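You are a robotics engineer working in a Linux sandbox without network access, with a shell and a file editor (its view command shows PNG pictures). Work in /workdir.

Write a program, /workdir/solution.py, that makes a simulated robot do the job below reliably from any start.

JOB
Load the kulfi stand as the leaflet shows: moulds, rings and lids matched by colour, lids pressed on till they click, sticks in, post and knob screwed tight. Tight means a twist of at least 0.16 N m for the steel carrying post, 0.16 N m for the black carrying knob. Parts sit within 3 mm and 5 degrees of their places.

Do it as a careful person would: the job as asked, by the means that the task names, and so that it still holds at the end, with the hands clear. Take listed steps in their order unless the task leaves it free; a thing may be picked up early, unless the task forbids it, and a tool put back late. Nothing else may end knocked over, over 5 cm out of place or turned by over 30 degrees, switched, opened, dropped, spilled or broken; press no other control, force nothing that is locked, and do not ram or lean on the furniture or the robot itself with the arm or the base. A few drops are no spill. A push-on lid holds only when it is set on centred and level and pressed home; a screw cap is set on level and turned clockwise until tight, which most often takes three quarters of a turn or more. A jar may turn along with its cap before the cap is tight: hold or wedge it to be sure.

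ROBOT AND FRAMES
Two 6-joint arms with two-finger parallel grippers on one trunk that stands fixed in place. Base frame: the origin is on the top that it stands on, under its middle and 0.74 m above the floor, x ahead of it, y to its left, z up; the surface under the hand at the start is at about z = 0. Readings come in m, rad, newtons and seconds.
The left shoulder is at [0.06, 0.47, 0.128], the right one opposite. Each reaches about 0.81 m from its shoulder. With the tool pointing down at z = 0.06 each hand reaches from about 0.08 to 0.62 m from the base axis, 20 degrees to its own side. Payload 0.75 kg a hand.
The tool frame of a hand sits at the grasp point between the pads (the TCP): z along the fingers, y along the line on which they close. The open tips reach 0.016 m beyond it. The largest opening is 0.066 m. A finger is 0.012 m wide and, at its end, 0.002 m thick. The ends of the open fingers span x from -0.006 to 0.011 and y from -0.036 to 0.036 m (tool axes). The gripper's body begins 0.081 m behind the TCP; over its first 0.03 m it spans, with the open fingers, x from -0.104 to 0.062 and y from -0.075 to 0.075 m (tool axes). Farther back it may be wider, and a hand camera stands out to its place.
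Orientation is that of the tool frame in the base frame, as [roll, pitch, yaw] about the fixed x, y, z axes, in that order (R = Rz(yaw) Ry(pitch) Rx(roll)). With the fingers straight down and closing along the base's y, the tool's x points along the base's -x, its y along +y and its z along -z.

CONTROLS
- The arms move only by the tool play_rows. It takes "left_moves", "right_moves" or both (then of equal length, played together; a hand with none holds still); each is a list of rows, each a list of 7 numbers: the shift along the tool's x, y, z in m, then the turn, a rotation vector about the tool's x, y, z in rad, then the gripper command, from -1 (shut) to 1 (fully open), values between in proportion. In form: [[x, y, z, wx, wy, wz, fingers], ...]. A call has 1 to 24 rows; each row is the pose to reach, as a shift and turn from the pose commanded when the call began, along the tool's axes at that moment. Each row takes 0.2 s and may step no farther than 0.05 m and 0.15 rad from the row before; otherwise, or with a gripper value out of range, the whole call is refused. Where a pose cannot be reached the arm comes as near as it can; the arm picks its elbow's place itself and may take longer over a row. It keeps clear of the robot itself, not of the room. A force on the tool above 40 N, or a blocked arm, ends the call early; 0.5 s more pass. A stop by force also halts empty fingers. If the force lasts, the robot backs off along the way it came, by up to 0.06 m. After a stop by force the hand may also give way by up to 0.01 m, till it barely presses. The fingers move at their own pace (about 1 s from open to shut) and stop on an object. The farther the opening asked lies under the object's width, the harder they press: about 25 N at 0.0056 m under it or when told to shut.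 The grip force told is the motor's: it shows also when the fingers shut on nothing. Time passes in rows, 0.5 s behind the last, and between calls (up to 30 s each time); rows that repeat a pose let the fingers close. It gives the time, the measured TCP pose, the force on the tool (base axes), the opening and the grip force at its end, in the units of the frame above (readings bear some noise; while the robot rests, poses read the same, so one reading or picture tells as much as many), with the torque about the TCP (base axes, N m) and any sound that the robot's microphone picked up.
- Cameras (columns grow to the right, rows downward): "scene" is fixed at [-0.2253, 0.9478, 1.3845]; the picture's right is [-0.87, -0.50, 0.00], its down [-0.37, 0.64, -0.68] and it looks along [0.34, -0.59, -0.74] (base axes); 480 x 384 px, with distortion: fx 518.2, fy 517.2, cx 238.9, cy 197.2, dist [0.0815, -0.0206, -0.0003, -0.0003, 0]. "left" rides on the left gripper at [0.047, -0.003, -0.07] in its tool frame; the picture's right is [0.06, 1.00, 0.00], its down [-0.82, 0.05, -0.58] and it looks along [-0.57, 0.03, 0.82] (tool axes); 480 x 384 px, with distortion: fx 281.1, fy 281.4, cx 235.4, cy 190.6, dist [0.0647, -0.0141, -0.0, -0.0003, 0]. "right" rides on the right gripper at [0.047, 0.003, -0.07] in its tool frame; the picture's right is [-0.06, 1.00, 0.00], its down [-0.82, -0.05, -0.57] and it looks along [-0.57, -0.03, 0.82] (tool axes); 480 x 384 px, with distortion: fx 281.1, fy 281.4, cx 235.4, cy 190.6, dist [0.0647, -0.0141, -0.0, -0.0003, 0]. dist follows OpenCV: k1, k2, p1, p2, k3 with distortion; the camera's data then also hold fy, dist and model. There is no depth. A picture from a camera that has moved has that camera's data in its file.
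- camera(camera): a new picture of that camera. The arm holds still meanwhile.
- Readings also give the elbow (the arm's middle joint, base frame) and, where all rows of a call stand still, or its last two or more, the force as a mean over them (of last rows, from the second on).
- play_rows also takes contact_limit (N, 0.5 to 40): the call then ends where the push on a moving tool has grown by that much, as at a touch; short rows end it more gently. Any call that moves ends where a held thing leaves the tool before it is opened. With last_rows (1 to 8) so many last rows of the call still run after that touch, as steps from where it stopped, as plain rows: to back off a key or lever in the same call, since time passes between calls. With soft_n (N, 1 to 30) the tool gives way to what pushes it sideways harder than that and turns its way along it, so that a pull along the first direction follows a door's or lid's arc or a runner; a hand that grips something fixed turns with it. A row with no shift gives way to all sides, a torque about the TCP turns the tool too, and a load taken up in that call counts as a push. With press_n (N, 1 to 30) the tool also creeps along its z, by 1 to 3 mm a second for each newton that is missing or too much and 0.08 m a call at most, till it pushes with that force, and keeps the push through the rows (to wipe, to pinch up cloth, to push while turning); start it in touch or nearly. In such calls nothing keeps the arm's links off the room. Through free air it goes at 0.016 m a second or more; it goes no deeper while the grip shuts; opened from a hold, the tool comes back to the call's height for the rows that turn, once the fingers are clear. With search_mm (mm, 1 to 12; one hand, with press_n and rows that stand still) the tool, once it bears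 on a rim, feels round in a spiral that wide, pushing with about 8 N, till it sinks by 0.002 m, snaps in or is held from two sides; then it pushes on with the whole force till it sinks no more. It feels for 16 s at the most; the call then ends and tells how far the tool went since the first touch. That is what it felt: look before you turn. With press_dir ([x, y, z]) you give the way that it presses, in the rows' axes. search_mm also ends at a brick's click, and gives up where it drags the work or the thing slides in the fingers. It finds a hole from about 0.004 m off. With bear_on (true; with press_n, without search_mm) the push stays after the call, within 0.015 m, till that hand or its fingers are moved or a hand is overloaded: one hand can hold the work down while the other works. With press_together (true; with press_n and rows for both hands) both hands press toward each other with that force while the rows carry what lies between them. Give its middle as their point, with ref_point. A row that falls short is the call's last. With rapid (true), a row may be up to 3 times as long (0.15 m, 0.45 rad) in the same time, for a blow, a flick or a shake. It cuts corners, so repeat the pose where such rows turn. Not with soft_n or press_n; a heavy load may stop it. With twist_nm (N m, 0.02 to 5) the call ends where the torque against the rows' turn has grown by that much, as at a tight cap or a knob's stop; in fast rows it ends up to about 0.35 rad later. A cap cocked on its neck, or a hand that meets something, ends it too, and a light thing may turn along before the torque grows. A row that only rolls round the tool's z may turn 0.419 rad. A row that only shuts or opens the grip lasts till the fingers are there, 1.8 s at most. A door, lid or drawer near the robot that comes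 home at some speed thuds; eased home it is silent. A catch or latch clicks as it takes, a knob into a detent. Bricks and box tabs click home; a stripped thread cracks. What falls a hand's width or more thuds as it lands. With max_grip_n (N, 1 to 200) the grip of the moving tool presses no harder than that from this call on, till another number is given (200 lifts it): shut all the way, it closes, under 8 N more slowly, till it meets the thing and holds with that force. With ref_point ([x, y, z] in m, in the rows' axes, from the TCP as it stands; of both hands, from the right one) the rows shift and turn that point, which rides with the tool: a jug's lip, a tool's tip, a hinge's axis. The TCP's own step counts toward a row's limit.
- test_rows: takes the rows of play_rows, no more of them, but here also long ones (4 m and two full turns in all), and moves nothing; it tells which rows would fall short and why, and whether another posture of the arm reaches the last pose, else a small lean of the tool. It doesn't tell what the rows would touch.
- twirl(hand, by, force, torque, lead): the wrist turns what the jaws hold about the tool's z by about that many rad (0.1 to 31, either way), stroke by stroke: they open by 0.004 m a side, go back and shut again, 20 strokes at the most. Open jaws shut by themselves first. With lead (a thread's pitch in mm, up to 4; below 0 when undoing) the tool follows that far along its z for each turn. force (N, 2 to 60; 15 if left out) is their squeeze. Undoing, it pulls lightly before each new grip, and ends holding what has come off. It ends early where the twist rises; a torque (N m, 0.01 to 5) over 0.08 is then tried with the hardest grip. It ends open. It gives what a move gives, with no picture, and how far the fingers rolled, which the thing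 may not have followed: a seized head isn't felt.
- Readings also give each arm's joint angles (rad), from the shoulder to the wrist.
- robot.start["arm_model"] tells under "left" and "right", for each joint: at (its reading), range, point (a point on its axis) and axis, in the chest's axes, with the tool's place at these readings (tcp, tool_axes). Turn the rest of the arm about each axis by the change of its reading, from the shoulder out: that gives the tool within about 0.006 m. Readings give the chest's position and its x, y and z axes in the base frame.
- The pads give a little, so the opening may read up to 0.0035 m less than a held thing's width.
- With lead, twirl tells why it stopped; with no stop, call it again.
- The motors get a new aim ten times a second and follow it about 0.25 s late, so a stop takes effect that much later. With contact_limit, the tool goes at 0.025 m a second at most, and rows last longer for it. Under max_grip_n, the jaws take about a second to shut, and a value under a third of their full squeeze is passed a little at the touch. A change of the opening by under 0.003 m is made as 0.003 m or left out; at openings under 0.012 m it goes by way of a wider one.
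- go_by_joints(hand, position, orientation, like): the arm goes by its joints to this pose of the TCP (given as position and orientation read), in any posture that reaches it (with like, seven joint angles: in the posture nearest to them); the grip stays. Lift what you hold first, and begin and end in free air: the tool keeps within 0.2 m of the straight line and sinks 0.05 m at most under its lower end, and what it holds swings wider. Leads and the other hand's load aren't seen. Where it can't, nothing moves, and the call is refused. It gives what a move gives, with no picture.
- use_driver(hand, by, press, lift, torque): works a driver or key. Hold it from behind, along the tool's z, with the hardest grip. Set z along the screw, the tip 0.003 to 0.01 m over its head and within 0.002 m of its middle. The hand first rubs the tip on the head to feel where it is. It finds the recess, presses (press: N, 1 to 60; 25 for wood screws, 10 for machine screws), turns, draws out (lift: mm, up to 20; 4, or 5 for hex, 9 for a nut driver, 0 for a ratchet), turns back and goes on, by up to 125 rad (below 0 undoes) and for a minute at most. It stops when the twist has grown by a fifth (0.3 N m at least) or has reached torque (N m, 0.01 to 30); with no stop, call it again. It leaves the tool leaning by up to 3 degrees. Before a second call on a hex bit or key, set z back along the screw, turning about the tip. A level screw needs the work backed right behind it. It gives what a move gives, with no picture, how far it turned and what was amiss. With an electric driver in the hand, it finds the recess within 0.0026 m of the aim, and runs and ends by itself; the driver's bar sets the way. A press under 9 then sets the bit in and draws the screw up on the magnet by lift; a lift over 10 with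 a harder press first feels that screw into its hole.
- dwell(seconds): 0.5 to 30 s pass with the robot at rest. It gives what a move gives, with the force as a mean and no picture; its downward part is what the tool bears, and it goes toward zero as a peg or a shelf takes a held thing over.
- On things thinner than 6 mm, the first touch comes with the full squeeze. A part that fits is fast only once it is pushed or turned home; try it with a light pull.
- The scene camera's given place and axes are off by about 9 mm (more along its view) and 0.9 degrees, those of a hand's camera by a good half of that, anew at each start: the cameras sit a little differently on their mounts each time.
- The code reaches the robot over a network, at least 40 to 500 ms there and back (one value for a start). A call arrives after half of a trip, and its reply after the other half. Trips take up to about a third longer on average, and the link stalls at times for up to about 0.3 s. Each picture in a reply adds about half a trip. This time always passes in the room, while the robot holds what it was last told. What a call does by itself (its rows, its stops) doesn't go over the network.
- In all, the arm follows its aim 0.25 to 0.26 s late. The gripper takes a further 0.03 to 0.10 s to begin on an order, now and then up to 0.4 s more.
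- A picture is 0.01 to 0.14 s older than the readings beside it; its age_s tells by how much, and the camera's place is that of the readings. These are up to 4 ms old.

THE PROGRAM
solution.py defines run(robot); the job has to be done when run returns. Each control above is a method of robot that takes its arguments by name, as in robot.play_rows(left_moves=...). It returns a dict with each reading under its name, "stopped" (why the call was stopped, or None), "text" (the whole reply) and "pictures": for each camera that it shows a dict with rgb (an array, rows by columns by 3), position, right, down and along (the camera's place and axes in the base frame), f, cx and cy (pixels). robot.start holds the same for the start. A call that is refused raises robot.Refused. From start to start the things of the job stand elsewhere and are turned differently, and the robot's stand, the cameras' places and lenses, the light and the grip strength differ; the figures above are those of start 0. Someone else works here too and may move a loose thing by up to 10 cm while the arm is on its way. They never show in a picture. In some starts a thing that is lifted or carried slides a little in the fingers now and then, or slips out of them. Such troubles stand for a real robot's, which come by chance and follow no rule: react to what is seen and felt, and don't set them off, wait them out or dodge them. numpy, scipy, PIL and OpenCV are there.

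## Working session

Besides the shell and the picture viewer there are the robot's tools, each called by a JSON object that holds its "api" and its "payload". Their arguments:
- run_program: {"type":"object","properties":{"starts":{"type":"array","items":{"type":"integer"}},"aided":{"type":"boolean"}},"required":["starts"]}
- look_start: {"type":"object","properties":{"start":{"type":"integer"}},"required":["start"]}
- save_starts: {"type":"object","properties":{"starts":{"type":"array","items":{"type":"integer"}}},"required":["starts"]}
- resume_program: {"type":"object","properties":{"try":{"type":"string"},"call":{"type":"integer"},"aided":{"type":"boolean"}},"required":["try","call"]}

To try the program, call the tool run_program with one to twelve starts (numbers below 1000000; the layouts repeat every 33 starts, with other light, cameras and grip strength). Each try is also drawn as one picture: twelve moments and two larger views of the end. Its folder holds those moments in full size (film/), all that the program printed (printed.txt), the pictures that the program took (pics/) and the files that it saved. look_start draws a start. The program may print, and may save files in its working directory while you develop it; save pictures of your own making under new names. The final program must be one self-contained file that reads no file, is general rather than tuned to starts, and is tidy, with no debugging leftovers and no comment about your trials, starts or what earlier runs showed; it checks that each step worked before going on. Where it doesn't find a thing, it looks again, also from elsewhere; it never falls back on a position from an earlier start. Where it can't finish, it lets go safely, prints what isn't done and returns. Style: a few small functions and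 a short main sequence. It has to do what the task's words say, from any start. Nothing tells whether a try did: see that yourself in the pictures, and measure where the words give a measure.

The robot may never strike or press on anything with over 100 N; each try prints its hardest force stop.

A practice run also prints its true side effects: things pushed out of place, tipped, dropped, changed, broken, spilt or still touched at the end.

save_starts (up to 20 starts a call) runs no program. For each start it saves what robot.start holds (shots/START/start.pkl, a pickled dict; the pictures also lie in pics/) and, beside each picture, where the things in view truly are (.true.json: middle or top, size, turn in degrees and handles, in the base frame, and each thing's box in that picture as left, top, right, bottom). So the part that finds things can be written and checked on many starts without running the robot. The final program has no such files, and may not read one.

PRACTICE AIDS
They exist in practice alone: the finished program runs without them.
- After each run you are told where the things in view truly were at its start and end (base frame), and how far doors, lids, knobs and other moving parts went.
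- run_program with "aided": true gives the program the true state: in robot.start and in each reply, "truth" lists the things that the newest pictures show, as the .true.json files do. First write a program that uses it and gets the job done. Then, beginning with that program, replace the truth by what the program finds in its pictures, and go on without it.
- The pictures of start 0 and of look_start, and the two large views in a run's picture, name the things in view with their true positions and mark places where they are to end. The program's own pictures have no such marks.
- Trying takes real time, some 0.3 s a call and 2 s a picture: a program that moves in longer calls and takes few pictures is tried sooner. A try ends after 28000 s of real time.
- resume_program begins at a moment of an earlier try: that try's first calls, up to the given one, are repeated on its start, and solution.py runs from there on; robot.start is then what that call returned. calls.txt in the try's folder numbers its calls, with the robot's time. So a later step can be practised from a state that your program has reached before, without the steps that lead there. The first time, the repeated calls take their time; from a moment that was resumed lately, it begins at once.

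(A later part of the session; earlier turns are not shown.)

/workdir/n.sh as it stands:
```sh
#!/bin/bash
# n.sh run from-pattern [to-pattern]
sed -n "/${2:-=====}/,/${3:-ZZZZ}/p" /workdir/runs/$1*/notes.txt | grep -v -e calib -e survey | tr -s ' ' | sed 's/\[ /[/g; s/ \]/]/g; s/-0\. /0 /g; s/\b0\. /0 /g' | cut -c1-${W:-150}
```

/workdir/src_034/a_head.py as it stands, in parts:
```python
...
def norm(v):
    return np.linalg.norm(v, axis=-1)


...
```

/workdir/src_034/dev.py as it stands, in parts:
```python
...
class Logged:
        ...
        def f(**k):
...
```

{"api": "run_program", "payload": {"starts": [299,367,369,372,375,376,379,384,385,388,392,393]}}

```text
start 299: the program ran to its end; ended at 1611 s after 849 calls; force stops 0; side effects: none; picture: runs/035_start299/film.png
truly, at the start (base frame, m): kulfi stand middle [0.343, 0.055, 0.034], turned 0.0 degrees; red kulfi mould middle [0.417, 0.229, 0.054], turned -98.0 degrees; kulfi stick middle [0.462, -0.106, 0.051], turned -102.0 degrees; yellow kulfi mould middle [0.232, 0.382, 0.048], turned -167.0 degrees; kulfi stick middle [0.451, -0.16, 0.051], turned -102.0 degrees; green kulfi mould middle [0.491, 0.217, 0.054], turned -98.0 degrees; kulfi stick middle [0.44, -0.214, 0.051], turned -102.0 degrees; blue kulfi mould middle [0.218, 0.24, 0.048], turned -105.0 degrees; kulfi stick middle [0.52, -0.119, 0.051], turned -102.0 degrees; orange kulfi mould middle [0.25, 0.309, 0.048], turned -152.0 degrees; kulfi stick middle [0.509, -0.172, 0.051], turned -102.0 degrees; purple kulfi mould middle [0.503, 0.297, 0.054], turned -98.0 degrees; kulfi stick middle [0.498, -0.226, 0.051], turned -102.0 degrees; red mould lid middle [0.268, -0.226, 0.007], turned -60.0 degrees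; green mould lid middle [0.17, -0.092, 0.007], turned 168.0 degrees; blue mould lid middle [0.406, -0.319, 0.007], turned -104.0 degrees
truly, at the end (base frame, m): kulfi stand middle [0.342, 0.056, 0.034], turned 0.0 degrees; red kulfi mould middle [0.41, 0.056, 0.056], turned -149.0 degrees; kulfi stick middle [0.275, 0.057, 0.101], turned -81.0 degrees; yellow kulfi mould middle [0.377, 0.116, 0.056], turned 172.0 degrees; kulfi stick middle [0.41, 0.055, 0.101], turned -86.0 degrees; green kulfi mould middle [0.308, 0.115, 0.056], turned -124.0 degrees; kulfi stick middle [0.377, 0.116, 0.101], turned -87.0 degrees; blue kulfi mould middle [0.275, 0.057, 0.056], turned -112.0 degrees; kulfi stick middle [0.308, -0.002, 0.101], turned -80.0 degrees; orange kulfi mould middle [0.308, -0.002, 0.056], turned -156.0 degrees; kulfi stick middle [0.377, -0.003, 0.101], turned -79.0 degrees; purple kulfi mould middle [0.377, -0.003, 0.056], turned -132.0 degrees; kulfi stick middle [0.308, 0.115, 0.101], turned -60.0 degrees; red mould lid middle [0.41, 0.056, 0.101], turned -72.0 degrees; yellow mould lid middle [0.377, 0.116, 0.101], turned -157.0 degrees; green mould lid middle [0.308, 0.115, 0.101], turned -144.0 degrees
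849 calls; it did not go in; it did not go in; it did not go in

start 367: the program ran to its end; ended at 1437 s after 895 calls; force stops 0; side effects: none; picture: runs/035_start367/film.png
truly, at the start (base frame, m): kulfi stand middle [0.279, 0.042, 0.034], turned 179.0 degrees; red kulfi mould middle [0.31, 0.251, 0.054], turned -102.0 degrees; kulfi stick middle [0.362, -0.154, 0.051], turned -87.0 degrees; yellow kulfi mould middle [0.019, 0.29, 0.048], turned -106.0 degrees; kulfi stick middle [0.365, -0.209, 0.051], turned -87.0 degrees; green kulfi mould middle [0.384, 0.235, 0.054], turned -102.0 degrees; kulfi stick middle [0.368, -0.264, 0.051], turned -87.0 degrees; blue kulfi mould middle [0.107, 0.216, 0.048], turned -56.0 degrees; kulfi stick middle [0.421, -0.151, 0.051], turned -87.0 degrees; orange kulfi mould middle [0.327, 0.329, 0.054], turned -102.0 degrees; kulfi stick middle [0.424, -0.206, 0.051], turned -87.0 degrees; purple kulfi mould middle [0.401, 0.313, 0.054], turned -102.0 degrees; kulfi stick middle [0.427, -0.261, 0.051], turned -87.0 degrees; red mould lid middle [0.241, -0.224, 0.007], turned -96.0 degrees; yellow mould lid middle [0.029, -0.168, 0.007], turned 152.0 degrees; green mould lid middle [0.142, -0.115, 0.007], turned -107.0 degrees
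truly, at the end (base frame, m): kulfi stand middle [0.279, 0.043, 0.034], turned 179.0 degrees; red kulfi mould middle [0.212, 0.045, 0.056], turned -113.0 degrees; kulfi stick middle [0.212, 0.045, 0.101], turned -57.0 degrees; yellow kulfi mould middle [0.244, -0.016, 0.056], turned -56.0 degrees; kulfi stick middle [0.247, 0.103, 0.101], turned -45.0 degrees; green kulfi mould middle [0.311, -0.017, 0.056], turned -146.0 degrees; kulfi stick middle [0.314, 0.1, 0.101], turned -57.0 degrees; blue kulfi mould middle [0.347, 0.041, 0.056], turned -50.0 degrees; kulfi stick middle [0.243, -0.016, 0.101], turned -57.0 degrees; orange kulfi mould middle [0.314, 0.101, 0.056], turned -130.0 degrees; kulfi stick middle [0.311, -0.018, 0.101], turned -68.0 degrees; purple kulfi mould middle [0.247, 0.102, 0.056], turned -138.0 degrees; kulfi stick middle [0.347, 0.041, 0.101], turned -56.0 degrees; red mould lid middle [0.212, 0.045, 0.101], turned -60.0 degrees; yellow mould lid middle [0.244, -0.016, 0.101], turned 125.0 degrees; green mould lid middle [0.311, -0.017, 0.101], turned -141.0 degrees
895 calls; it did not go in; it has been moved; it did not go in

start 369: the program ran to its end; ended at 1394 s after 812 calls; force stops 0; side effects: none; picture: runs/035_start369/film.png
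truly, at the start (base frame, m): kulfi stand middle [0.247, -0.032, 0.034], turned -107.0 degrees; red kulfi mould middle [0.285, 0.154, 0.054], turned -86.0 degrees; kulfi stick middle [0.341, -0.233, 0.051], turned -70.0 degrees; yellow kulfi mould middle [0.127, 0.311, 0.048], turned 2.0 degrees; kulfi stick middle [0.359, -0.285, 0.051], turned -70.0 degrees; green kulfi mould middle [0.36, 0.159, 0.054], turned -86.0 degrees; kulfi stick middle [0.378, -0.337, 0.051], turned -70.0 degrees; blue kulfi mould middle [0.076, 0.063, 0.048], turned -164.0 degrees; kulfi stick middle [0.397, -0.213, 0.051], turned -70.0 degrees; orange kulfi mould middle [0.28, 0.234, 0.054], turned -86.0 degrees; kulfi stick middle [0.416, -0.265, 0.051], turned -70.0 degrees; purple kulfi mould middle [0.354, 0.239, 0.054], turned -86.0 degrees; kulfi stick middle [0.435, -0.316, 0.051], turned -70.0 degrees; red mould lid middle [0.271, -0.34, 0.007], turned 180.0 degrees; yellow mould lid middle [0.016, -0.222, 0.007], turned 69.0 degrees; green mould lid middle [0.065, -0.135, 0.007], turned 84.0 degrees
truly, at the end (base frame, m): kulfi stand middle [0.245, -0.031, 0.034], turned -109.0 degrees; red kulfi mould middle [0.223, -0.095, 0.056], turned -72.0 degrees; kulfi stick middle [0.178, -0.044, 0.101], turned -38.0 degrees; yellow kulfi mould middle [0.289, -0.081, 0.056], turned 3.0 degrees; kulfi stick middle [0.289, -0.082, 0.101], turned -47.0 degrees; green kulfi mould middle [0.312, -0.018, 0.056], turned -101.0 degrees; kulfi stick middle [0.2, 0.021, 0.101], turned -19.0 degrees; blue kulfi mould middle [0.267, 0.034, 0.056], turned 114.0 degrees; kulfi stick middle [0.266, 0.034, 0.101], turned -37.0 degrees; orange kulfi mould middle [0.2, 0.02, 0.056], turned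 -117.0 degrees; kulfi stick middle [0.223, -0.095, 0.101], turned -34.0 degrees; purple kulfi mould middle [0.178, -0.044, 0.056], turned -125.0 degrees; kulfi stick middle [0.312, -0.017, 0.101], turned -34.0 degrees; red mould lid middle [0.223, -0.095, 0.101], turned -147.0 degrees; yellow mould lid middle [0.289, -0.081, 0.101], turned 25.0 degrees; green mould lid middle [0.312, -0.018, 0.101], turned 145.0 degrees
812 calls;

start 372: the program ran to its end; ended at 2091 s after 1049 calls; force stops 0; side effects: none; picture: runs/035_start372/film.png
truly, at the start (base frame, m): kulfi stand middle [0.419, 0.05, 0.034], turned -95.0 degrees; red kulfi mould middle [0.387, 0.24, 0.054], turned -92.0 degrees; kulfi stick middle [0.454, -0.137, 0.051], turned -93.0 degrees; yellow kulfi mould middle [0.11, 0.227, 0.048], turned 5.0 degrees; kulfi stick middle [0.45, -0.191, 0.051], turned -93.0 degrees; green kulfi mould middle [0.462, 0.237, 0.054], turned -92.0 degrees; kulfi stick middle [0.448, -0.246, 0.051], turned -93.0 degrees; blue kulfi mould middle [0.212, 0.13, 0.048], turned 26.0 degrees; orange kulfi mould middle [0.39, 0.32, 0.054], turned -92.0 degrees; kulfi stick middle [0.51, -0.195, 0.051], turned -93.0 degrees; purple kulfi mould middle [0.465, 0.317, 0.054], turned -92.0 degrees; kulfi stick middle [0.507, -0.25, 0.051], turned -93.0 degrees; red mould lid middle [0.277, -0.202, 0.007], turned -129.0 degrees; yellow mould lid middle [0.097, -0.259, 0.007], turned 93.0 degrees; green mould lid middle [0.231, -0.022, 0.007], turned 167.0 degrees; blue mould lid middle [0.367, -0.375, 0.007], turned -166.0 degrees
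truly, at the end (base frame, m): kulfi stand middle [0.418, 0.052, 0.034], turned -95.0 degrees; red kulfi mould middle [0.412, -0.016, 0.056], turned -76.0 degrees; kulfi stick middle [0.356, 0.023, 0.101], turned -76.0 degrees; yellow kulfi mould middle [0.474, 0.013, 0.056], turned 32.0 degrees; kulfi stick middle [0.361, 0.091, 0.101], turned -66.0 degrees; green kulfi mould middle [0.48, 0.081, 0.056], turned -87.0 degrees; kulfi stick middle [0.424, 0.12, 0.101], turned -87.0 degrees; blue kulfi mould middle [0.424, 0.12, 0.056], turned 53.0 degrees; kulfi stick middle [0.412, -0.016, 0.101], turned -74.0 degrees; orange kulfi mould middle [0.362, 0.091, 0.056], turned -104.0 degrees; kulfi stick middle [0.474, 0.013, 0.101], turned -77.0 degrees; purple kulfi mould middle [0.356, 0.023, 0.056], turned -133.0 degrees; kulfi stick middle [0.479, 0.081, 0.101], turned -85.0 degrees; red mould lid middle [0.412, -0.016, 0.101], turned -127.0 degrees; yellow mould lid middle [0.474, 0.013, 0.101], turned 122.0 degrees; green mould lid middle [0.48, 0.081, 0.101], turned -165.0 degrees
1049 calls; the left hand met something or lost its load; it did not go in

start 375: the program ran to its end; ended at 1431 s after 841 calls; force stops 0; side effects: none; picture: runs/035_start375/film.png
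truly, at the start (base frame, m): kulfi stand middle [0.32, 0.1, 0.034], turned -90.0 degrees; red kulfi mould middle [0.31, 0.239, 0.048], turned 63.0 degrees; kulfi stick middle [0.439, -0.106, 0.051], turned -112.0 degrees; yellow kulfi mould middle [0.074, 0.319, 0.048], turned -15.0 degrees; kulfi stick middle [0.419, -0.156, 0.051], turned -112.0 degrees; green kulfi mould middle [0.422, 0.244, 0.048], turned -105.0 degrees; kulfi stick middle [0.398, -0.207, 0.051], turned -112.0 degrees; blue kulfi mould middle [0.065, 0.191, 0.048], turned -160.0 degrees; kulfi stick middle [0.495, -0.128, 0.051], turned -112.0 degrees; orange kulfi mould middle [0.345, 0.382, 0.054], turned -93.0 degrees; kulfi stick middle [0.474, -0.179, 0.051], turned -112.0 degrees; purple kulfi mould middle [0.42, 0.377, 0.054], turned -93.0 degrees; kulfi stick middle [0.453, -0.23, 0.051], turned -112.0 degrees; red mould lid middle [0.302, -0.163, 0.007], turned -105.0 degrees; yellow mould lid middle [0.096, -0.294, 0.007], turned 18.0 degrees; green mould lid middle [0.12, 0.062, 0.007], turned 158.0 degrees
truly, at the end (base frame, m): kulfi stand middle [0.312, 0.101, 0.034], turned -94.0 degrees; red kulfi mould middle [0.308, 0.033, 0.056], turned 43.0 degrees; kulfi stick middle [0.317, 0.168, 0.101], turned -102.0 degrees; yellow kulfi mould middle [0.369, 0.063, 0.056], turned 16.0 degrees; kulfi stick middle [0.368, 0.063, 0.101], turned -97.0 degrees; green kulfi mould middle [0.374, 0.131, 0.056], turned -123.0 degrees; kulfi stick middle [0.375, 0.131, 0.101], turned -112.0 degrees; blue kulfi mould middle [0.317, 0.169, 0.056], turned -124.0 degrees; kulfi stick middle [0.308, 0.033, 0.101], turned -87.0 degrees; orange kulfi mould middle [0.256, 0.139, 0.056], turned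 -138.0 degrees; kulfi stick middle [0.252, 0.071, 0.101], turned -83.0 degrees; purple kulfi mould middle [0.252, 0.071, 0.056], turned -149.0 degrees; kulfi stick middle [0.256, 0.139, 0.101], turned -77.0 degrees; red mould lid middle [0.308, 0.033, 0.101], turned -95.0 degrees; yellow mould lid middle [0.369, 0.063, 0.101], turned -13.0 degrees; green mould lid middle [0.374, 0.131, 0.101], turned -161.0 degrees
841 calls; it did not go in; it did not go in; it did not go in; it did not go in

start 376: the program ran to its end; ended at 1572 s after 846 calls; force stops 0; side effects: none; picture: runs/035_start376/film.png
truly, at the start (base frame, m): kulfi stand middle [0.39, 0.074, 0.034], turned 175.0 degrees; red kulfi mould middle [0.444, 0.24, 0.054], turned -91.0 degrees; kulfi stick middle [0.477, -0.111, 0.051], turned -91.0 degrees; yellow kulfi mould middle [0.252, 0.349, 0.048], turned -131.0 degrees; kulfi stick middle [0.476, -0.166, 0.051], turned -91.0 degrees; green kulfi mould middle [0.519, 0.238, 0.054], turned -91.0 degrees; kulfi stick middle [0.475, -0.221, 0.051], turned -91.0 degrees; blue kulfi mould middle [0.183, 0.131, 0.048], turned -161.0 degrees; kulfi stick middle [0.537, -0.112, 0.051], turned -91.0 degrees; orange kulfi mould middle [0.446, 0.32, 0.054], turned -91.0 degrees; kulfi stick middle [0.536, -0.167, 0.051], turned -91.0 degrees; purple kulfi mould middle [0.521, 0.318, 0.054], turned -91.0 degrees; kulfi stick middle [0.535, -0.222, 0.051], turned -91.0 degrees; red mould lid middle [0.34, -0.215, 0.007], turned -82.0 degrees; yellow mould lid middle [0.329, -0.333, 0.007], turned 27.0 degrees; green mould lid middle [0.225, 0.001, 0.007], turned -18.0 degrees
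truly, at the end (base frame, m): kulfi stand middle [0.389, 0.075, 0.034], turned 174.0 degrees; red kulfi mould middle [0.321, 0.082, 0.056], turned -116.0 degrees; kulfi stick middle [0.321, 0.082, 0.101], turned -68.0 degrees; yellow kulfi mould middle [0.349, 0.02, 0.056], turned -155.0 degrees; kulfi stick middle [0.456, 0.068, 0.101], turned -92.0 degrees; green kulfi mould middle [0.416, 0.013, 0.056], turned -99.0 degrees; kulfi stick middle [0.429, 0.131, 0.101], turned -85.0 degrees; blue kulfi mould middle [0.456, 0.068, 0.056], turned -169.0 degrees; kulfi stick middle [0.349, 0.019, 0.101], turned -64.0 degrees; orange kulfi mould middle [0.429, 0.13, 0.056], turned -112.0 degrees; kulfi stick middle [0.416, 0.013, 0.101], turned -69.0 degrees; purple kulfi mould middle [0.361, 0.137, 0.056], turned -141.0 degrees; kulfi stick middle [0.362, 0.137, 0.101], turned -79.0 degrees; red mould lid middle [0.321, 0.082, 0.101], turned -59.0 degrees; yellow mould lid middle [0.349, 0.02, 0.101], turned 60.0 degrees; green mould lid middle [0.416, 0.013, 0.101], turned -36.0 degrees
846 calls; it did not go in

start 379: the program ran to its end; ended at 2046 s after 1116 calls; force stops 0; side effects: none; picture: runs/035_start379/film.png
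truly, at the start (base frame, m): kulfi stand middle [0.409, -0.032, 0.034], turned 75.0 degrees; red kulfi mould middle [0.37, 0.145, 0.054], turned -90.0 degrees; kulfi stick middle [0.459, -0.25, 0.051], turned -88.0 degrees; yellow kulfi mould middle [0.182, 0.268, 0.048], turned -55.0 degrees; kulfi stick middle [0.462, -0.305, 0.051], turned -88.0 degrees; green kulfi mould middle [0.445, 0.145, 0.054], turned -90.0 degrees; kulfi stick middle [0.464, -0.36, 0.051], turned -88.0 degrees; blue kulfi mould middle [0.153, 0.066, 0.048], turned 179.0 degrees; kulfi stick middle [0.519, -0.248, 0.051], turned -88.0 degrees; orange kulfi mould middle [0.334, 0.278, 0.048], turned 41.0 degrees; kulfi stick middle [0.521, -0.303, 0.051], turned -88.0 degrees; purple kulfi mould middle [0.445, 0.225, 0.054], turned -90.0 degrees; kulfi stick middle [0.524, -0.358, 0.051], turned -88.0 degrees; red mould lid middle [0.343, -0.293, 0.007], turned 117.0 degrees; yellow mould lid middle [0.209, -0.35, 0.007], turned -154.0 degrees; green mould lid middle [0.207, -0.068, 0.007], turned 147.0 degrees
truly, at the end (base frame, m): kulfi stand middle [0.411, -0.036, 0.034], turned 72.0 degrees; red kulfi mould middle [0.432, 0.028, 0.056], turned -99.0 degrees; kulfi stick middle [0.39, -0.101, 0.101], turned -74.0 degrees; yellow kulfi mould middle [0.364, 0.015, 0.056], turned -76.0 degrees; kulfi stick middle [0.345, -0.05, 0.101], turned -52.0 degrees; green kulfi mould middle [0.344, -0.051, 0.056], turned -115.0 degrees; kulfi stick middle [0.477, -0.021, 0.101], turned -56.0 degrees; blue kulfi mould middle [0.391, -0.1, 0.056], turned 146.0 degrees; orange kulfi mould middle [0.456, -0.086, 0.056], turned -45.0 degrees; kulfi stick middle [0.364, 0.015, 0.101], turned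 -49.0 degrees; purple kulfi mould middle [0.477, -0.021, 0.056], turned -108.0 degrees; kulfi stick middle [0.432, 0.028, 0.101], turned -51.0 degrees; red mould lid middle [0.432, 0.028, 0.101], turned 116.0 degrees; yellow mould lid middle [0.364, 0.015, 0.101], turned -136.0 degrees; green mould lid middle [0.344, -0.051, 0.101], turned 158.0 degrees; blue mould lid middle [0.391, -0.1, 0.101], turned -73.0 degrees
1116 calls; it did not go in; it did not go in; it did not go in

start 384: the program ran to its end; ended at 1997 s after 1140 calls; force stops 0; side effects: none; picture: runs/035_start384/film.png
truly, at the start (base frame, m): kulfi stand middle [0.365, -0.015, 0.034], turned -89.0 degrees; red kulfi mould middle [0.334, 0.185, 0.054], turned -85.0 degrees; kulfi stick middle [0.442, -0.176, 0.051], turned -92.0 degrees; yellow kulfi mould middle [0.07, 0.203, 0.048], turned -179.0 degrees; kulfi stick middle [0.44, -0.231, 0.051], turned -92.0 degrees; green kulfi mould middle [0.409, 0.191, 0.054], turned -85.0 degrees; kulfi stick middle [0.438, -0.286, 0.051], turned -92.0 degrees; blue kulfi mould middle [0.247, 0.126, 0.048], turned -168.0 degrees; kulfi stick middle [0.502, -0.178, 0.051], turned -92.0 degrees; orange kulfi mould middle [0.329, 0.349, 0.048], turned -137.0 degrees; kulfi stick middle [0.5, -0.233, 0.051], turned -92.0 degrees; purple kulfi mould middle [0.402, 0.271, 0.054], turned -85.0 degrees; kulfi stick middle [0.497, -0.288, 0.051], turned -92.0 degrees; red mould lid middle [0.292, -0.237, 0.007], turned -78.0 degrees; yellow mould lid middle [0.14, -0.281, 0.007], turned -154.0 degrees; green mould lid middle [0.103, -0.082, 0.007], turned -40.0 degrees
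truly, at the end (base frame, m): kulfi stand middle [0.364, -0.019, 0.034], turned -90.0 degrees; red kulfi mould middle [0.363, -0.087, 0.056], turned -142.0 degrees; kulfi stick middle [0.422, -0.052, 0.101], turned -80.0 degrees; yellow kulfi mould middle [0.423, -0.052, 0.056], turned -147.0 degrees; kulfi stick middle [0.364, 0.05, 0.101], turned -69.0 degrees; green kulfi mould middle [0.423, 0.016, 0.056], turned -101.0 degrees; kulfi stick middle [0.422, 0.015, 0.101], turned -73.0 degrees; blue kulfi mould middle [0.364, 0.05, 0.056], turned -162.0 degrees; kulfi stick middle [0.304, -0.053, 0.101], turned -65.0 degrees; kulfi stick middle [0.364, -0.087, 0.101], turned -69.0 degrees; purple kulfi mould middle [0.304, -0.053, 0.056], turned -121.0 degrees; kulfi stick middle [0.305, 0.016, 0.101], turned -54.0 degrees; red mould lid middle [0.363, -0.087, 0.101], turned -72.0 degrees; yellow mould lid middle [0.423, -0.052, 0.101], turned -171.0 degrees; green mould lid middle [0.423, 0.016, 0.101], turned 24.0 degrees; blue mould lid middle [0.364, 0.05, 0.101], turned -54.0 degrees
1140 calls; it did not go in; it did not go in; it did not go in; it did not go in; it has been moved

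start 385: the program ran to its end; ended at 1508 s after 817 calls; force stops 0; side effects: none; picture: runs/035_start385/film.png
truly, at the start (base frame, m): kulfi stand middle [0.317, -0.047, 0.034], turned 17.0 degrees; red kulfi mould middle [0.395, 0.133, 0.054], turned -88.0 degrees; kulfi stick middle [0.49, -0.229, 0.051], turned -99.0 degrees; yellow kulfi mould middle [0.317, 0.21, 0.054], turned -88.0 degrees; kulfi stick middle [0.482, -0.284, 0.051], turned -99.0 degrees; green kulfi mould middle [0.47, 0.136, 0.054], turned -88.0 degrees; kulfi stick middle [0.474, -0.338, 0.051], turned -99.0 degrees; blue kulfi mould middle [0.082, 0.097, 0.048], turned -25.0 degrees; kulfi stick middle [0.55, -0.238, 0.051], turned -99.0 degrees; orange kulfi mould middle [0.346, 0.3, 0.048], turned 71.0 degrees; kulfi stick middle [0.542, -0.293, 0.051], turned -99.0 degrees; purple kulfi mould middle [0.467, 0.216, 0.054], turned -88.0 degrees; kulfi stick middle [0.533, -0.347, 0.051], turned -99.0 degrees; red mould lid middle [0.366, -0.307, 0.007], turned -98.0 degrees; yellow mould lid middle [0.164, -0.342, 0.007], turned 89.0 degrees; green mould lid middle [0.231, -0.223, 0.007], turned -95.0 degrees
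truly, at the end (base frame, m): kulfi stand middle [0.314, -0.049, 0.034], turned 18.0 degrees; red kulfi mould middle [0.379, -0.028, 0.056], turned -94.0 degrees; kulfi stick middle [0.3, -0.115, 0.101], turned -70.0 degrees; yellow kulfi mould middle [0.329, 0.018, 0.056], turned -101.0 degrees; kulfi stick middle [0.25, -0.071, 0.101], turned -58.0 degrees; green kulfi mould middle [0.264, -0.003, 0.056], turned -115.0 degrees; kulfi stick middle [0.365, -0.094, 0.101], turned -69.0 degrees; blue kulfi mould middle [0.249, -0.07, 0.056], turned -41.0 degrees; kulfi stick middle [0.264, -0.003, 0.101], turned -57.0 degrees; orange kulfi mould middle [0.301, -0.116, 0.056], turned 56.0 degrees; kulfi stick middle [0.379, -0.028, 0.101], turned -69.0 degrees; purple kulfi mould middle [0.364, -0.094, 0.056], turned -169.0 degrees; kulfi stick middle [0.329, 0.018, 0.101], turned -51.0 degrees; red mould lid middle [0.379, -0.028, 0.101], turned -37.0 degrees; yellow mould lid middle [0.329, 0.018, 0.101], turned 81.0 degrees; green mould lid middle [0.264, -0.003, 0.101], turned -84.0 degrees
817 calls;

start 388: the program ran to its end; ended at 1607 s after 857 calls; force stops 0; side effects: none; picture: runs/035_start388/film.png
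truly, at the start (base frame, m): kulfi stand middle [0.37, -0.05, 0.034], turned -90.0 degrees; red kulfi mould middle [0.375, 0.153, 0.054], turned -92.0 degrees; kulfi stick middle [0.465, -0.248, 0.051], turned -94.0 degrees; yellow kulfi mould middle [0.141, 0.126, 0.048], turned -98.0 degrees; kulfi stick middle [0.46, -0.303, 0.051], turned -94.0 degrees; green kulfi mould middle [0.511, -0.001, 0.048], turned -97.0 degrees; kulfi stick middle [0.456, -0.357, 0.051], turned -94.0 degrees; blue kulfi mould middle [0.218, 0.136, 0.048], turned -105.0 degrees; kulfi stick middle [0.524, -0.252, 0.051], turned -94.0 degrees; orange kulfi mould middle [0.378, 0.233, 0.054], turned -92.0 degrees; kulfi stick middle [0.52, -0.307, 0.051], turned -94.0 degrees; purple kulfi mould middle [0.453, 0.23, 0.054], turned -92.0 degrees; kulfi stick middle [0.516, -0.362, 0.051], turned -94.0 degrees; red mould lid middle [0.336, -0.29, 0.007], turned 85.0 degrees; yellow mould lid middle [0.145, -0.329, 0.007], turned 84.0 degrees; green mould lid middle [0.213, -0.174, 0.007], turned 142.0 degrees
truly, at the end (base frame, m): kulfi stand middle [0.37, -0.05, 0.034], turned -90.0 degrees; red kulfi mould middle [0.369, -0.118, 0.056], turned -152.0 degrees; kulfi stick middle [0.311, -0.016, 0.101], turned -61.0 degrees; yellow kulfi mould middle [0.428, -0.084, 0.056], turned -134.0 degrees; kulfi stick middle [0.429, -0.085, 0.101], turned -73.0 degrees; green kulfi mould middle [0.429, -0.016, 0.056], turned -106.0 degrees; kulfi stick middle [0.37, 0.017, 0.101], turned -52.0 degrees; blue kulfi mould middle [0.371, 0.017, 0.056], turned -95.0 degrees; kulfi stick middle [0.311, -0.085, 0.101], turned -67.0 degrees; orange kulfi mould middle [0.311, -0.016, 0.056],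 turned -119.0 degrees; kulfi stick middle [0.429, -0.016, 0.101], turned -64.0 degrees; purple kulfi mould middle [0.311, -0.084, 0.056], turned -128.0 degrees; kulfi stick middle [0.369, -0.118, 0.101], turned -56.0 degrees; red mould lid middle [0.369, -0.118, 0.101], turned 99.0 degrees; yellow mould lid middle [0.428, -0.084, 0.101], turned 70.0 degrees; green mould lid middle [0.429, -0.016, 0.101], turned 162.0 degrees
857 calls; it did not go in

start 392: the program ran to its end; ended at 1344 s after 804 calls; force stops 0; side effects: none; picture: runs/035_start392/film.png
truly, at the start (base frame, m): kulfi stand middle [0.285, 0.01, 0.034], turned 115.0 degrees; red kulfi mould middle [0.332, 0.193, 0.054], turned -89.0 degrees; kulfi stick middle [0.367, -0.191, 0.051], turned -76.0 degrees; yellow kulfi mould middle [0.048, 0.217, 0.048], turned 27.0 degrees; kulfi stick middle [0.381, -0.244, 0.051], turned -76.0 degrees; green kulfi mould middle [0.407, 0.194, 0.054], turned -89.0 degrees; kulfi stick middle [0.395, -0.297, 0.051], turned -76.0 degrees; blue kulfi mould middle [0.076, 0.061, 0.048], turned 16.0 degrees; kulfi stick middle [0.426, -0.176, 0.051], turned -76.0 degrees; orange kulfi mould middle [0.239, 0.325, 0.048], turned -19.0 degrees; kulfi stick middle [0.439, -0.229, 0.051], turned -76.0 degrees; purple kulfi mould middle [0.406, 0.274, 0.054], turned -89.0 degrees; kulfi stick middle [0.453, -0.283, 0.051], turned -76.0 degrees; red mould lid middle [0.29, -0.235, 0.007], turned 176.0 degrees; yellow mould lid middle [0.08, -0.33, 0.007], turned 77.0 degrees; green mould lid middle [0.117, -0.189, 0.007], turned -39.0 degrees
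truly, at the end (base frame, m): kulfi stand middle [0.285, 0.01, 0.034], turned 115.0 degrees; red kulfi mould middle [0.255, 0.072, 0.056], turned -107.0 degrees; kulfi stick middle [0.315, -0.052, 0.101], turned -61.0 degrees; yellow kulfi mould middle [0.217, 0.016, 0.056], turned 48.0 degrees; kulfi stick middle [0.217, 0.016, 0.101], turned -37.0 degrees; green kulfi mould middle [0.246, -0.045, 0.056], turned -104.0 degrees; kulfi stick middle [0.323, 0.068, 0.101], turned -31.0 degrees; blue kulfi mould middle [0.314, -0.052, 0.056], turned 92.0 degrees; kulfi stick middle [0.246, -0.045, 0.101], turned -49.0 degrees; orange kulfi mould middle [0.352, 0.004, 0.056], turned -55.0 degrees; kulfi stick middle [0.352, 0.004, 0.101], turned -43.0 degrees; purple kulfi mould middle [0.323, 0.067, 0.056], turned -116.0 degrees; kulfi stick middle [0.256, 0.072, 0.101], turned -31.0 degrees; red mould lid middle [0.255, 0.072, 0.101], turned 168.0 degrees; yellow mould lid middle [0.217, 0.016, 0.101], turned 66.0 degrees; green mould lid middle [0.246, -0.045, 0.101], turned -51.0 degrees
804 calls; it did not go in; it did not go in; it did not go in; it did not go in

start 393: the program ran to its end; ended at 1761 s after 915 calls; force stops 0; side effects: none; picture: runs/035_start393/film.png
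truly, at the start (base frame, m): kulfi stand middle [0.385, -0.04, 0.034], turned -109.0 degrees; red kulfi mould middle [0.391, 0.143, 0.054], turned -90.0 degrees; kulfi stick middle [0.46, -0.269, 0.051], turned -101.0 degrees; yellow kulfi mould middle [0.204, 0.246, 0.048], turned 147.0 degrees; kulfi stick middle [0.449, -0.323, 0.051], turned -101.0 degrees; green kulfi mould middle [0.466, 0.142, 0.054], turned -90.0 degrees; kulfi stick middle [0.439, -0.377, 0.051], turned -101.0 degrees; blue kulfi mould middle [0.203, 0.137, 0.048], turned 132.0 degrees; kulfi stick middle [0.519, -0.28, 0.051], turned -101.0 degrees; orange kulfi mould middle [0.341, 0.303, 0.048], turned 43.0 degrees; kulfi stick middle [0.508, -0.334, 0.051], turned -101.0 degrees; purple kulfi mould middle [0.467, 0.222, 0.054], turned -90.0 degrees; kulfi stick middle [0.498, -0.388, 0.051], turned -101.0 degrees; red mould lid middle [0.354, -0.341, 0.007], turned -77.0 degrees; yellow mould lid middle [0.17, -0.369, 0.007], turned -105.0 degrees; green mould lid middle [0.149, -0.138, 0.007], turned -64.0 degrees
truly, at the end (base frame, m): kulfi stand middle [0.384, -0.04, 0.034], turned -109.0 degrees; red kulfi mould middle [0.362, -0.104, 0.056], turned -153.0 degrees; kulfi stick middle [0.339, 0.012, 0.101], turned -65.0 degrees; yellow kulfi mould middle [0.428, -0.091, 0.056], turned 92.0 degrees; kulfi stick middle [0.451, -0.028, 0.101], turned -75.0 degrees; green kulfi mould middle [0.45, -0.028, 0.056], turned -87.0 degrees; kulfi stick middle [0.406, 0.023, 0.101], turned -65.0 degrees; blue kulfi mould middle [0.406, 0.024, 0.056], turned 147.0 degrees; kulfi stick middle [0.361, -0.104, 0.101], turned -73.0 degrees; orange kulfi mould middle [0.339, 0.012, 0.056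], turned 14.0 degrees; kulfi stick middle [0.317, -0.052, 0.101], turned -63.0 degrees; purple kulfi mould middle [0.317, -0.052, 0.056], turned -123.0 degrees; kulfi stick middle [0.429, -0.091, 0.101], turned -66.0 degrees; red mould lid middle [0.362, -0.104, 0.101], turned -33.0 degrees; yellow mould lid middle [0.428, -0.091, 0.101], turned -104.0 degrees; green mould lid middle [0.45, -0.028, 0.101], turned -57.0 degrees
915 calls; it did not go in; it did not go in; it did not go in; it did not go in; it did not go in
```

```bash
cd /workdir; cat > sumr.py <<'E'
import glob,sys
for r in sorted(glob.glob('runs/%s_start*/notes.txt'%sys.argv[1])):
    cur=None; out=[]; seq=[]; tw=[]
    for l in open(r):
        w=l.split()
        if len(w)>2 and w[1]=='=====': cur=' '.join(w[2:w.index('clock')])
        if len(w)>2 and w[1]=='TROUBLE': out.append(str(cur)+': '+' '.join(w[2:]))
        if len(w)>2 and w[1] in('FROM',): out.append(cur+': '+w[1])
        if len(w)>2 and w[1]=='twist': seq.append(float(w[2]))
        if len(w)>2 and w[1]=='stroke' and w[2]=='True': tw.append('@%.1f'%float(w[3]))
        if len(w)>2 and w[1]=='tighten': tw.append('%.2f(%d)'%(float(w[2]),len(seq)-1)); seq=[]
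    print(r[5:17],'; '.join(out).replace('it did not go in','miss'),'|',' '.join(tw))
E
python3 sumr.py 035; W=190 ./n.sh 035_start299 "===== post" "CHECKPOINT post_on" | head -60
```

```text
035_start299 post: miss; post: miss; knob: miss | @25.4 0.24(7) @38.6 0.28(2)
035_start367 purple lid: miss; purple lid: FROM; red lid: it has been moved; post: miss | @25.6 0.24(4) @37.8 0.24(4)
035_start369  | @25.4 0.30(1) @37.7 0.28(5)
035_start372 orange mould: the left hand met something or lost its load; green lid: miss | @25.2 0.23(1) @6.6 @37.4 0.25(4)
035_start375 orange lid: miss; yellow lid: miss; purple lid: miss; knob: miss | @25.9 0.28(1) @37.7 0.35(1)
035_start376 orange mould's stick: miss | @25.2 0.23(1) @37.6 0.31(1)
035_start379 purple mould: miss; red lid: miss; purple lid: FROM; yellow lid: miss | @25.3 0.26(9) @25.4 @37.5 0.25(4)
035_start384 yellow mould: miss; blue lid: miss; yellow lid: miss; yellow lid: miss; knob: it has been moved | @25.1 0.27(4) @37.5 0.23(8)
035_start385  | @25.3 0.25(1) @37.8 0.32(1)
035_start388 green lid: miss | @25.0 0.24(1) @37.8 0.24(2)
035_start392 orange lid: miss; blue lid: miss; knob: miss; knob: miss | @25.1 0.27(1) @38.5 0.30(1)
035_start393 blue lid: miss; blue lid: miss; blue lid: miss; yellow lid: miss; post: miss | @25.1 0.25(1) @38.0 0.23(4)
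 548 ===== post clock None real 937 cpu 110
 548 plan post 0.0 left lean -0.0 turn -0.0 None
 551 measure post 45 0.94 [-0.1 0.1 1. 0 0 0.] [0.3099 0.4861 0.0055]
 553 measure post 46 0.96 [0 0.4 0.3 0 0 -0.] [0.3098 0.4865 0.0058]
 555 settle take [0.5 0.7 -0.3]
 556 grip 0.0251 21.6
 559 in hand post 5 58 0.85 [0 0.4 1.8 -8.6 11. 0.] w 0.0251
 559 stand True 1 218 0.6 [-0.1 -0.5 -0.2 -0.2 0.3 -5.6] [0.3478 0.0546 -0.0002] yaw -0.005
 562 in hand post 10 54 0.79 [-2.2 -0.2 2. 2.4 -24. 0.] w 0.0251
 562 stand True 1 363 0.56 [0.2 0.1 -0.2 -0.4 0.1 1.6] [0.348 0.0547 -0.0002] yaw -0.003
 563 settle bring [-0.3 0.5 0.] 12.2
 564 sink [-0.2 -2. 7.2] z 71.6 [-0.9 1.5 4.9]
 565 sink [0.2 -2.8 8.6] z 71.5 [-0.8 0.5 7.6]
 567 TROUBLE it did not go in
 567 ===== post clock 1001.9 real 971 cpu 114
 569 in hand post 10 48 0.72 [1.4 0.4 -0.9 -5.2 31.6 0.] w 0.0251
 569 stand True 1 207 0.58 [-0.1 0.2 -0.2 -0.2 0.3 -2.2] [0.3479 0.0549 -0.0002] yaw -0.005
 572 in hand post 10 55 0.81 [1. -0.3 -1.2 3. 8.5 -0.] w 0.0251
 572 stand True 1 354 0.57 [0.1 0 -0.1 -0.6 0.3 1.1] [0.348 0.0548 -0.0001] yaw -0.004
 572 settle bring [0.1 0.1 0.] 9.6
 573 sink [1.7 -0.2 5.1] z 69.6 [-3.3 5.6 0.4]
 574 sink [2. -0.4 6.5] z 69.5 [-4.7 5.5 3.1]
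 576 TROUBLE it did not go in
 576 ===== post clock 1020.4 real 993 cpu 119
 578 in hand post 1 58 0.85 [0.1 0 0 -1. 6.2 0.] w 0.0251
 578 stand True 1 199 0.57 [0 -0.2 -0.2 -0.2 0.3 -0.6] [0.348 0.0546 -0.0002] yaw -0.005
 581 in hand post 10 56 0.82 [0 0.1 -0.1 -1.5 -0.3 0.] w 0.0251
 581 stand True 1 344 0.55 [0.1 0.2 -0.2 -0.5 0.3 0.9] [0.3481 0.0548 -0.0002] yaw -0.004
 584 settle bring [-0.1 -0.4 0.] 12.1
 585 sink [-1.6 2.5 -2.4] z 62.0 [-1.6 3.5 -1.3]
 586 sink [-1.1 3.3 0.2] z 58.6 [-4.4 8.1 -2.2]
 589 CHECKPOINT post_on
```

```bash
cd /workdir; grep -n -B12 -A14 "lost its load" runs/035_start372/notes.txt | tr -s ' ' | cut -c1-220
```

```text
91- 199 settle bring [0.1 0.3 0. ] 7.3
92- 201 sink [-0.5 -0.8 1.2] z 10.4 [ 1.3 -1.2 2.1]
93- 202 stand True 1 121 0.78 [ 0.1 -0.4 0.3 -0.2 -0.6 -0.9] [0.4198 0.0509 0.0003] yaw -1.659
94- 202 release [-0.5 -0.8 2.2] vs nominal [-0.2 -0.7 1.6]
95- 206 measure blue mould 90 0.95 [ 1. 0.4 -0.6 -3.2 -0. -0. ] [0.4262 0.1177 0.0081]
96- 206 ===== orange mould clock None real 423 cpu 51
97- 206 plan orange mould 0.2742 left lean 0.2 turn -0.0 None
98- 208 measure orange mould 121 0.95 [ 0.3 -0.3 2.3 0. 0. 0. ] [0.3913 0.3207 0.0053]
99- 210 measure orange mould 133 0.81 [-0.4 -0.1 0.5 0. 0. -0. ] [0.3908 0.3206 0.0058]
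100- 212 settle take [ 0.4 -0.8 -0.1]
101- 213 grip 0.0399 33.0
102- 214 ! play_rows stopped in row 6 (left hand): the held thing left the tool; the commanded pose is now the measured one {}
103: 214 TROUBLE the left hand met something or lost its load
104- 214 ===== orange mould clock 404.0 real 433 cpu 52
105- 214 plan orange mould 0.2742 left lean 0.2 turn -0.0 None
106- 216 measure orange mould 121 0.96 [ 1. 0.8 -0.5 0. 0. -0. ] [0.3918 0.3214 0.0052]
107- 218 measure orange mould 131 0.79 [-0.1 -0. 0.4 0. 0. 0. ] [0.3917 0.3214 0.0057]
108- 220 settle take [-0.4 -0.4 0.1]
109- 221 grip 0.0393 32.8
110- 224 in hand orange mould 10 71 0.78 [ 0.5 0.1 0.3 10.4 10.5 -0. ] w 0.0393
111- 224 stand True 1 91 0.71 [-0.1 1. -0.5 -0. 0.1 1.7] [ 0.4208 0.0509 -0.0005] yaw -1.658
112- 227 in hand orange mould 1 69 0.92 [-0.1 0. 0.1 0.6 -1.1 0. ] w 0.0393
113- 227 stand True 1 207 0.67 [ 0.1 -0.5 -0.2 -0.4 0.2 -1.4] [ 0.4203 0.0508 -0.0002] yaw -1.659
114- 233 settle bring [0.9 0.1 0. ] 10.7
115- 235 sink [ 0.1 -0. 0.6] z 9.9 [ 0.6 -0.1 1.4]
116- 236 stand True 1 160 0.66 [ 0.1 -0.3 0.4 0.2 -0.2 0.5] [0.42 0.0507 0.0004] yaw -1.659
117- 236 release [ 0.1 -0. 1.6] vs nominal [0.4 0.1 1. ]
```

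```bash
cd /workdir; for f in runs/02[1-9]_start*/notes.txt runs/03*_start*/notes.txt; do python3 - $f <<'E'
import sys
cur=None; L=open(sys.argv[1]).read().split('\n')
for i,l in enumerate(L):
    w=l.split()
    if len(w)>2 and w[1]=='=====' and 'clock' in w: cur=' '.join(w[2:w.index('clock')])
    if 'held thing left' in l or 'left the fingers' in l:
        nxt=[' '.join(x.split()) for x in L[i+1:i+8] if 'measure' in x][:1]
        prv=[' '.join(x.split()) for x in L[max(0,i-8):i] if 'measure' in x][-1:]
        print(sys.argv[1][5:18],cur,'|',' '.join(w[:9]),'|',[p[-28:] for p in prv],[n[-28:] for n in nxt])
E
done | cut -c1-220 | head -40; ls -d runs/02[7-9]_* runs/03* | wc -l
```

```text
021_start4/no None | 93 ! play_rows stopped in row 4 (left hand): | ['. 0. ] [0.388 0.2342 0.0069]'] [' 0. ] [0.3871 0.2335 0.0067]']
031_start249/ blue mould | 235 ! play_rows stopped in row 6 (left hand): | ['. ] [ 0.1364 0.2411 -0.0015]'] ['. ] [ 0.1393 0.2433 -0.0014]']
033_start299/ post | 548 TROUBLE it has left the fingers | ['-0. ] [0.3099 0.4865 0.0061]'] ['. 0.] [0.3099 0.4865 0.0061]']
035_start372/ orange mould | 214 ! play_rows stopped in row 6 (left hand): | ['-0. ] [0.3908 0.3206 0.0058]'] ['-0. ] [0.3918 0.3214 0.0052]']
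94
```

```bash
cd /workdir; python3 - <<'E'
import glob,re,numpy as np
for r in sorted(glob.glob('runs/03[1-5]_start*/notes.txt')):
    for l in open(r):
        if ' in hand ' in l:
            v=np.array(l[l.index('[')+1:l.index(']')].split(),float)
            if np.linalg.norm(v[:3])>4.5: print(r[5:17],' '.join(l.split()))
E
```

```text
031_start243 557 in hand yellow mould's stick 9 63 0.68 [ 4.5 -0.5 -4.4 -9.4 34.4 0. ] w 0.0111
031_start243 560 in hand yellow mould's stick 9 75 0.84 [ -4. 0.3 3.5 2.1 -19.8 -0.1] w 0.0111
031_start263 232 in hand orange mould 9 40 0.52 [ -0.4 -0.1 -4.5 -8.4 -24.9 -0. ] w 0.0394
031_start263 283 in hand green lid 9 29 0.72 [ 0.7 -0.4 -6.6 -6.6 11.4 0. ] w 0.0473
032_start273 372 in hand yellow lid 9 21 0.53 [-2. 0.1 4.2 -0.8 0.7 0. ] w 0.0474
032_start273 375 in hand yellow lid 9 21 0.75 [ 1.7 -0.4 -5.6 -0.4 7.3 0. ] w 0.0474
032_start273 386 in hand yellow lid 9 23 0.57 [-1.5 0.2 5. -1. 3.6 0. ] w 0.0474
032_start273 389 in hand yellow lid 9 22 0.79 [ 1.9 -0.4 -5. 2. 5.1 -0. ] w 0.0474
032_start273 503 in hand green mould's stick 9 51 0.77 [ 5.7 -0.6 -0.3 -1.4 14.3 0. ] w 0.011
032_start292 453 in hand green mould's stick 9 53 0.79 [ 5.9 -0.2 -0.7 -5.3 10. -0. ] w 0.0112
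032_start292 466 in hand green mould's stick 2 58 0.87 [ -6.5 0.5 0.7 -3.7 -15.9 -0. ] w 0.0112
033_start313 448 in hand red mould's stick 9 63 0.69 [-1.8 0.1 4.3 0.1 13.3 0. ] w 0.011
033_start314 361 in hand orange lid 9 14 0.38 [-2.8 -0.3 7.5 1.5 3.4 0. ] w 0.0474
033_start314 364 in hand orange lid 9 12 0.41 [ 3.3 0.7 -11.1 -5.8 -7.4 -0. ] w 0.0474
033_start314 461 in hand blue mould's stick 9 63 0.73 [ 5.5 0.2 -0.2 -2. 11.6 0. ] w 0.0111
033_start314 464 in hand blue mould's stick 9 69 0.86 [ -5.7 -0. 2.5 10.7 -24.8 0. ] w 0.0115
033_start322 103 in hand yellow mould 9 70 0.81 [ -1.1 -0.1 -4.9 16.1 -23.4 0. ] w 0.0394
033_start322 118 in hand yellow mould 9 74 0.65 [ -1. 0.1 -15.7 1.7 38. -0. ] w 0.0386
033_start322 426 in hand orange lid 9 18 0.62 [ 0.8 -0.1 -4.8 0.2 6.7 0. ] w 0.0476
034_start337 416 in hand green mould's stick 5 61 0.87 [-1.2 0.1 4.9 0.2 12. -0. ] w 0.0111
035_start367 196 in hand orange mould 10 78 0.8 [ 1.2 0.3 -6.3 4.5 -41.9 0. ] w 0.0394
035_start372 171 in hand purple mould 10 78 0.81 [ 1.3 0.1 -6.7 -1.3 11.9 0. ] w 0.0393
035_start372 273 in hand blue lid 10 31 0.79 [ 1.5 0. -4.6 -0.9 8.2 -0. ] w 0.0479
035_start372 481 in hand green mould's stick 10 48 0.73 [ 6.8 -0.7 -1.1 -3.4 10.9 0. ] w 0.0109
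035_start372 484 in hand green mould's stick 10 48 0.8 [-5.5 0.5 0.3 2.7 -9.5 -0. ] w 0.0109
035_start375 190 in hand blue mould 10 78 0.8 [ 0.2 0.1 -5.2 4.6 -58.8 0. ] w 0.0393
035_start379 285 in hand red lid 10 19 0.45 [ 4.9 -0.5 -4. 2. 8.9 -0. ] w 0.048
035_start384 459 in hand green mould's stick 1 76 0.85 [ 4.9 -0.1 -1.9 3.6 53.7 -0. ] w 0.0108
```

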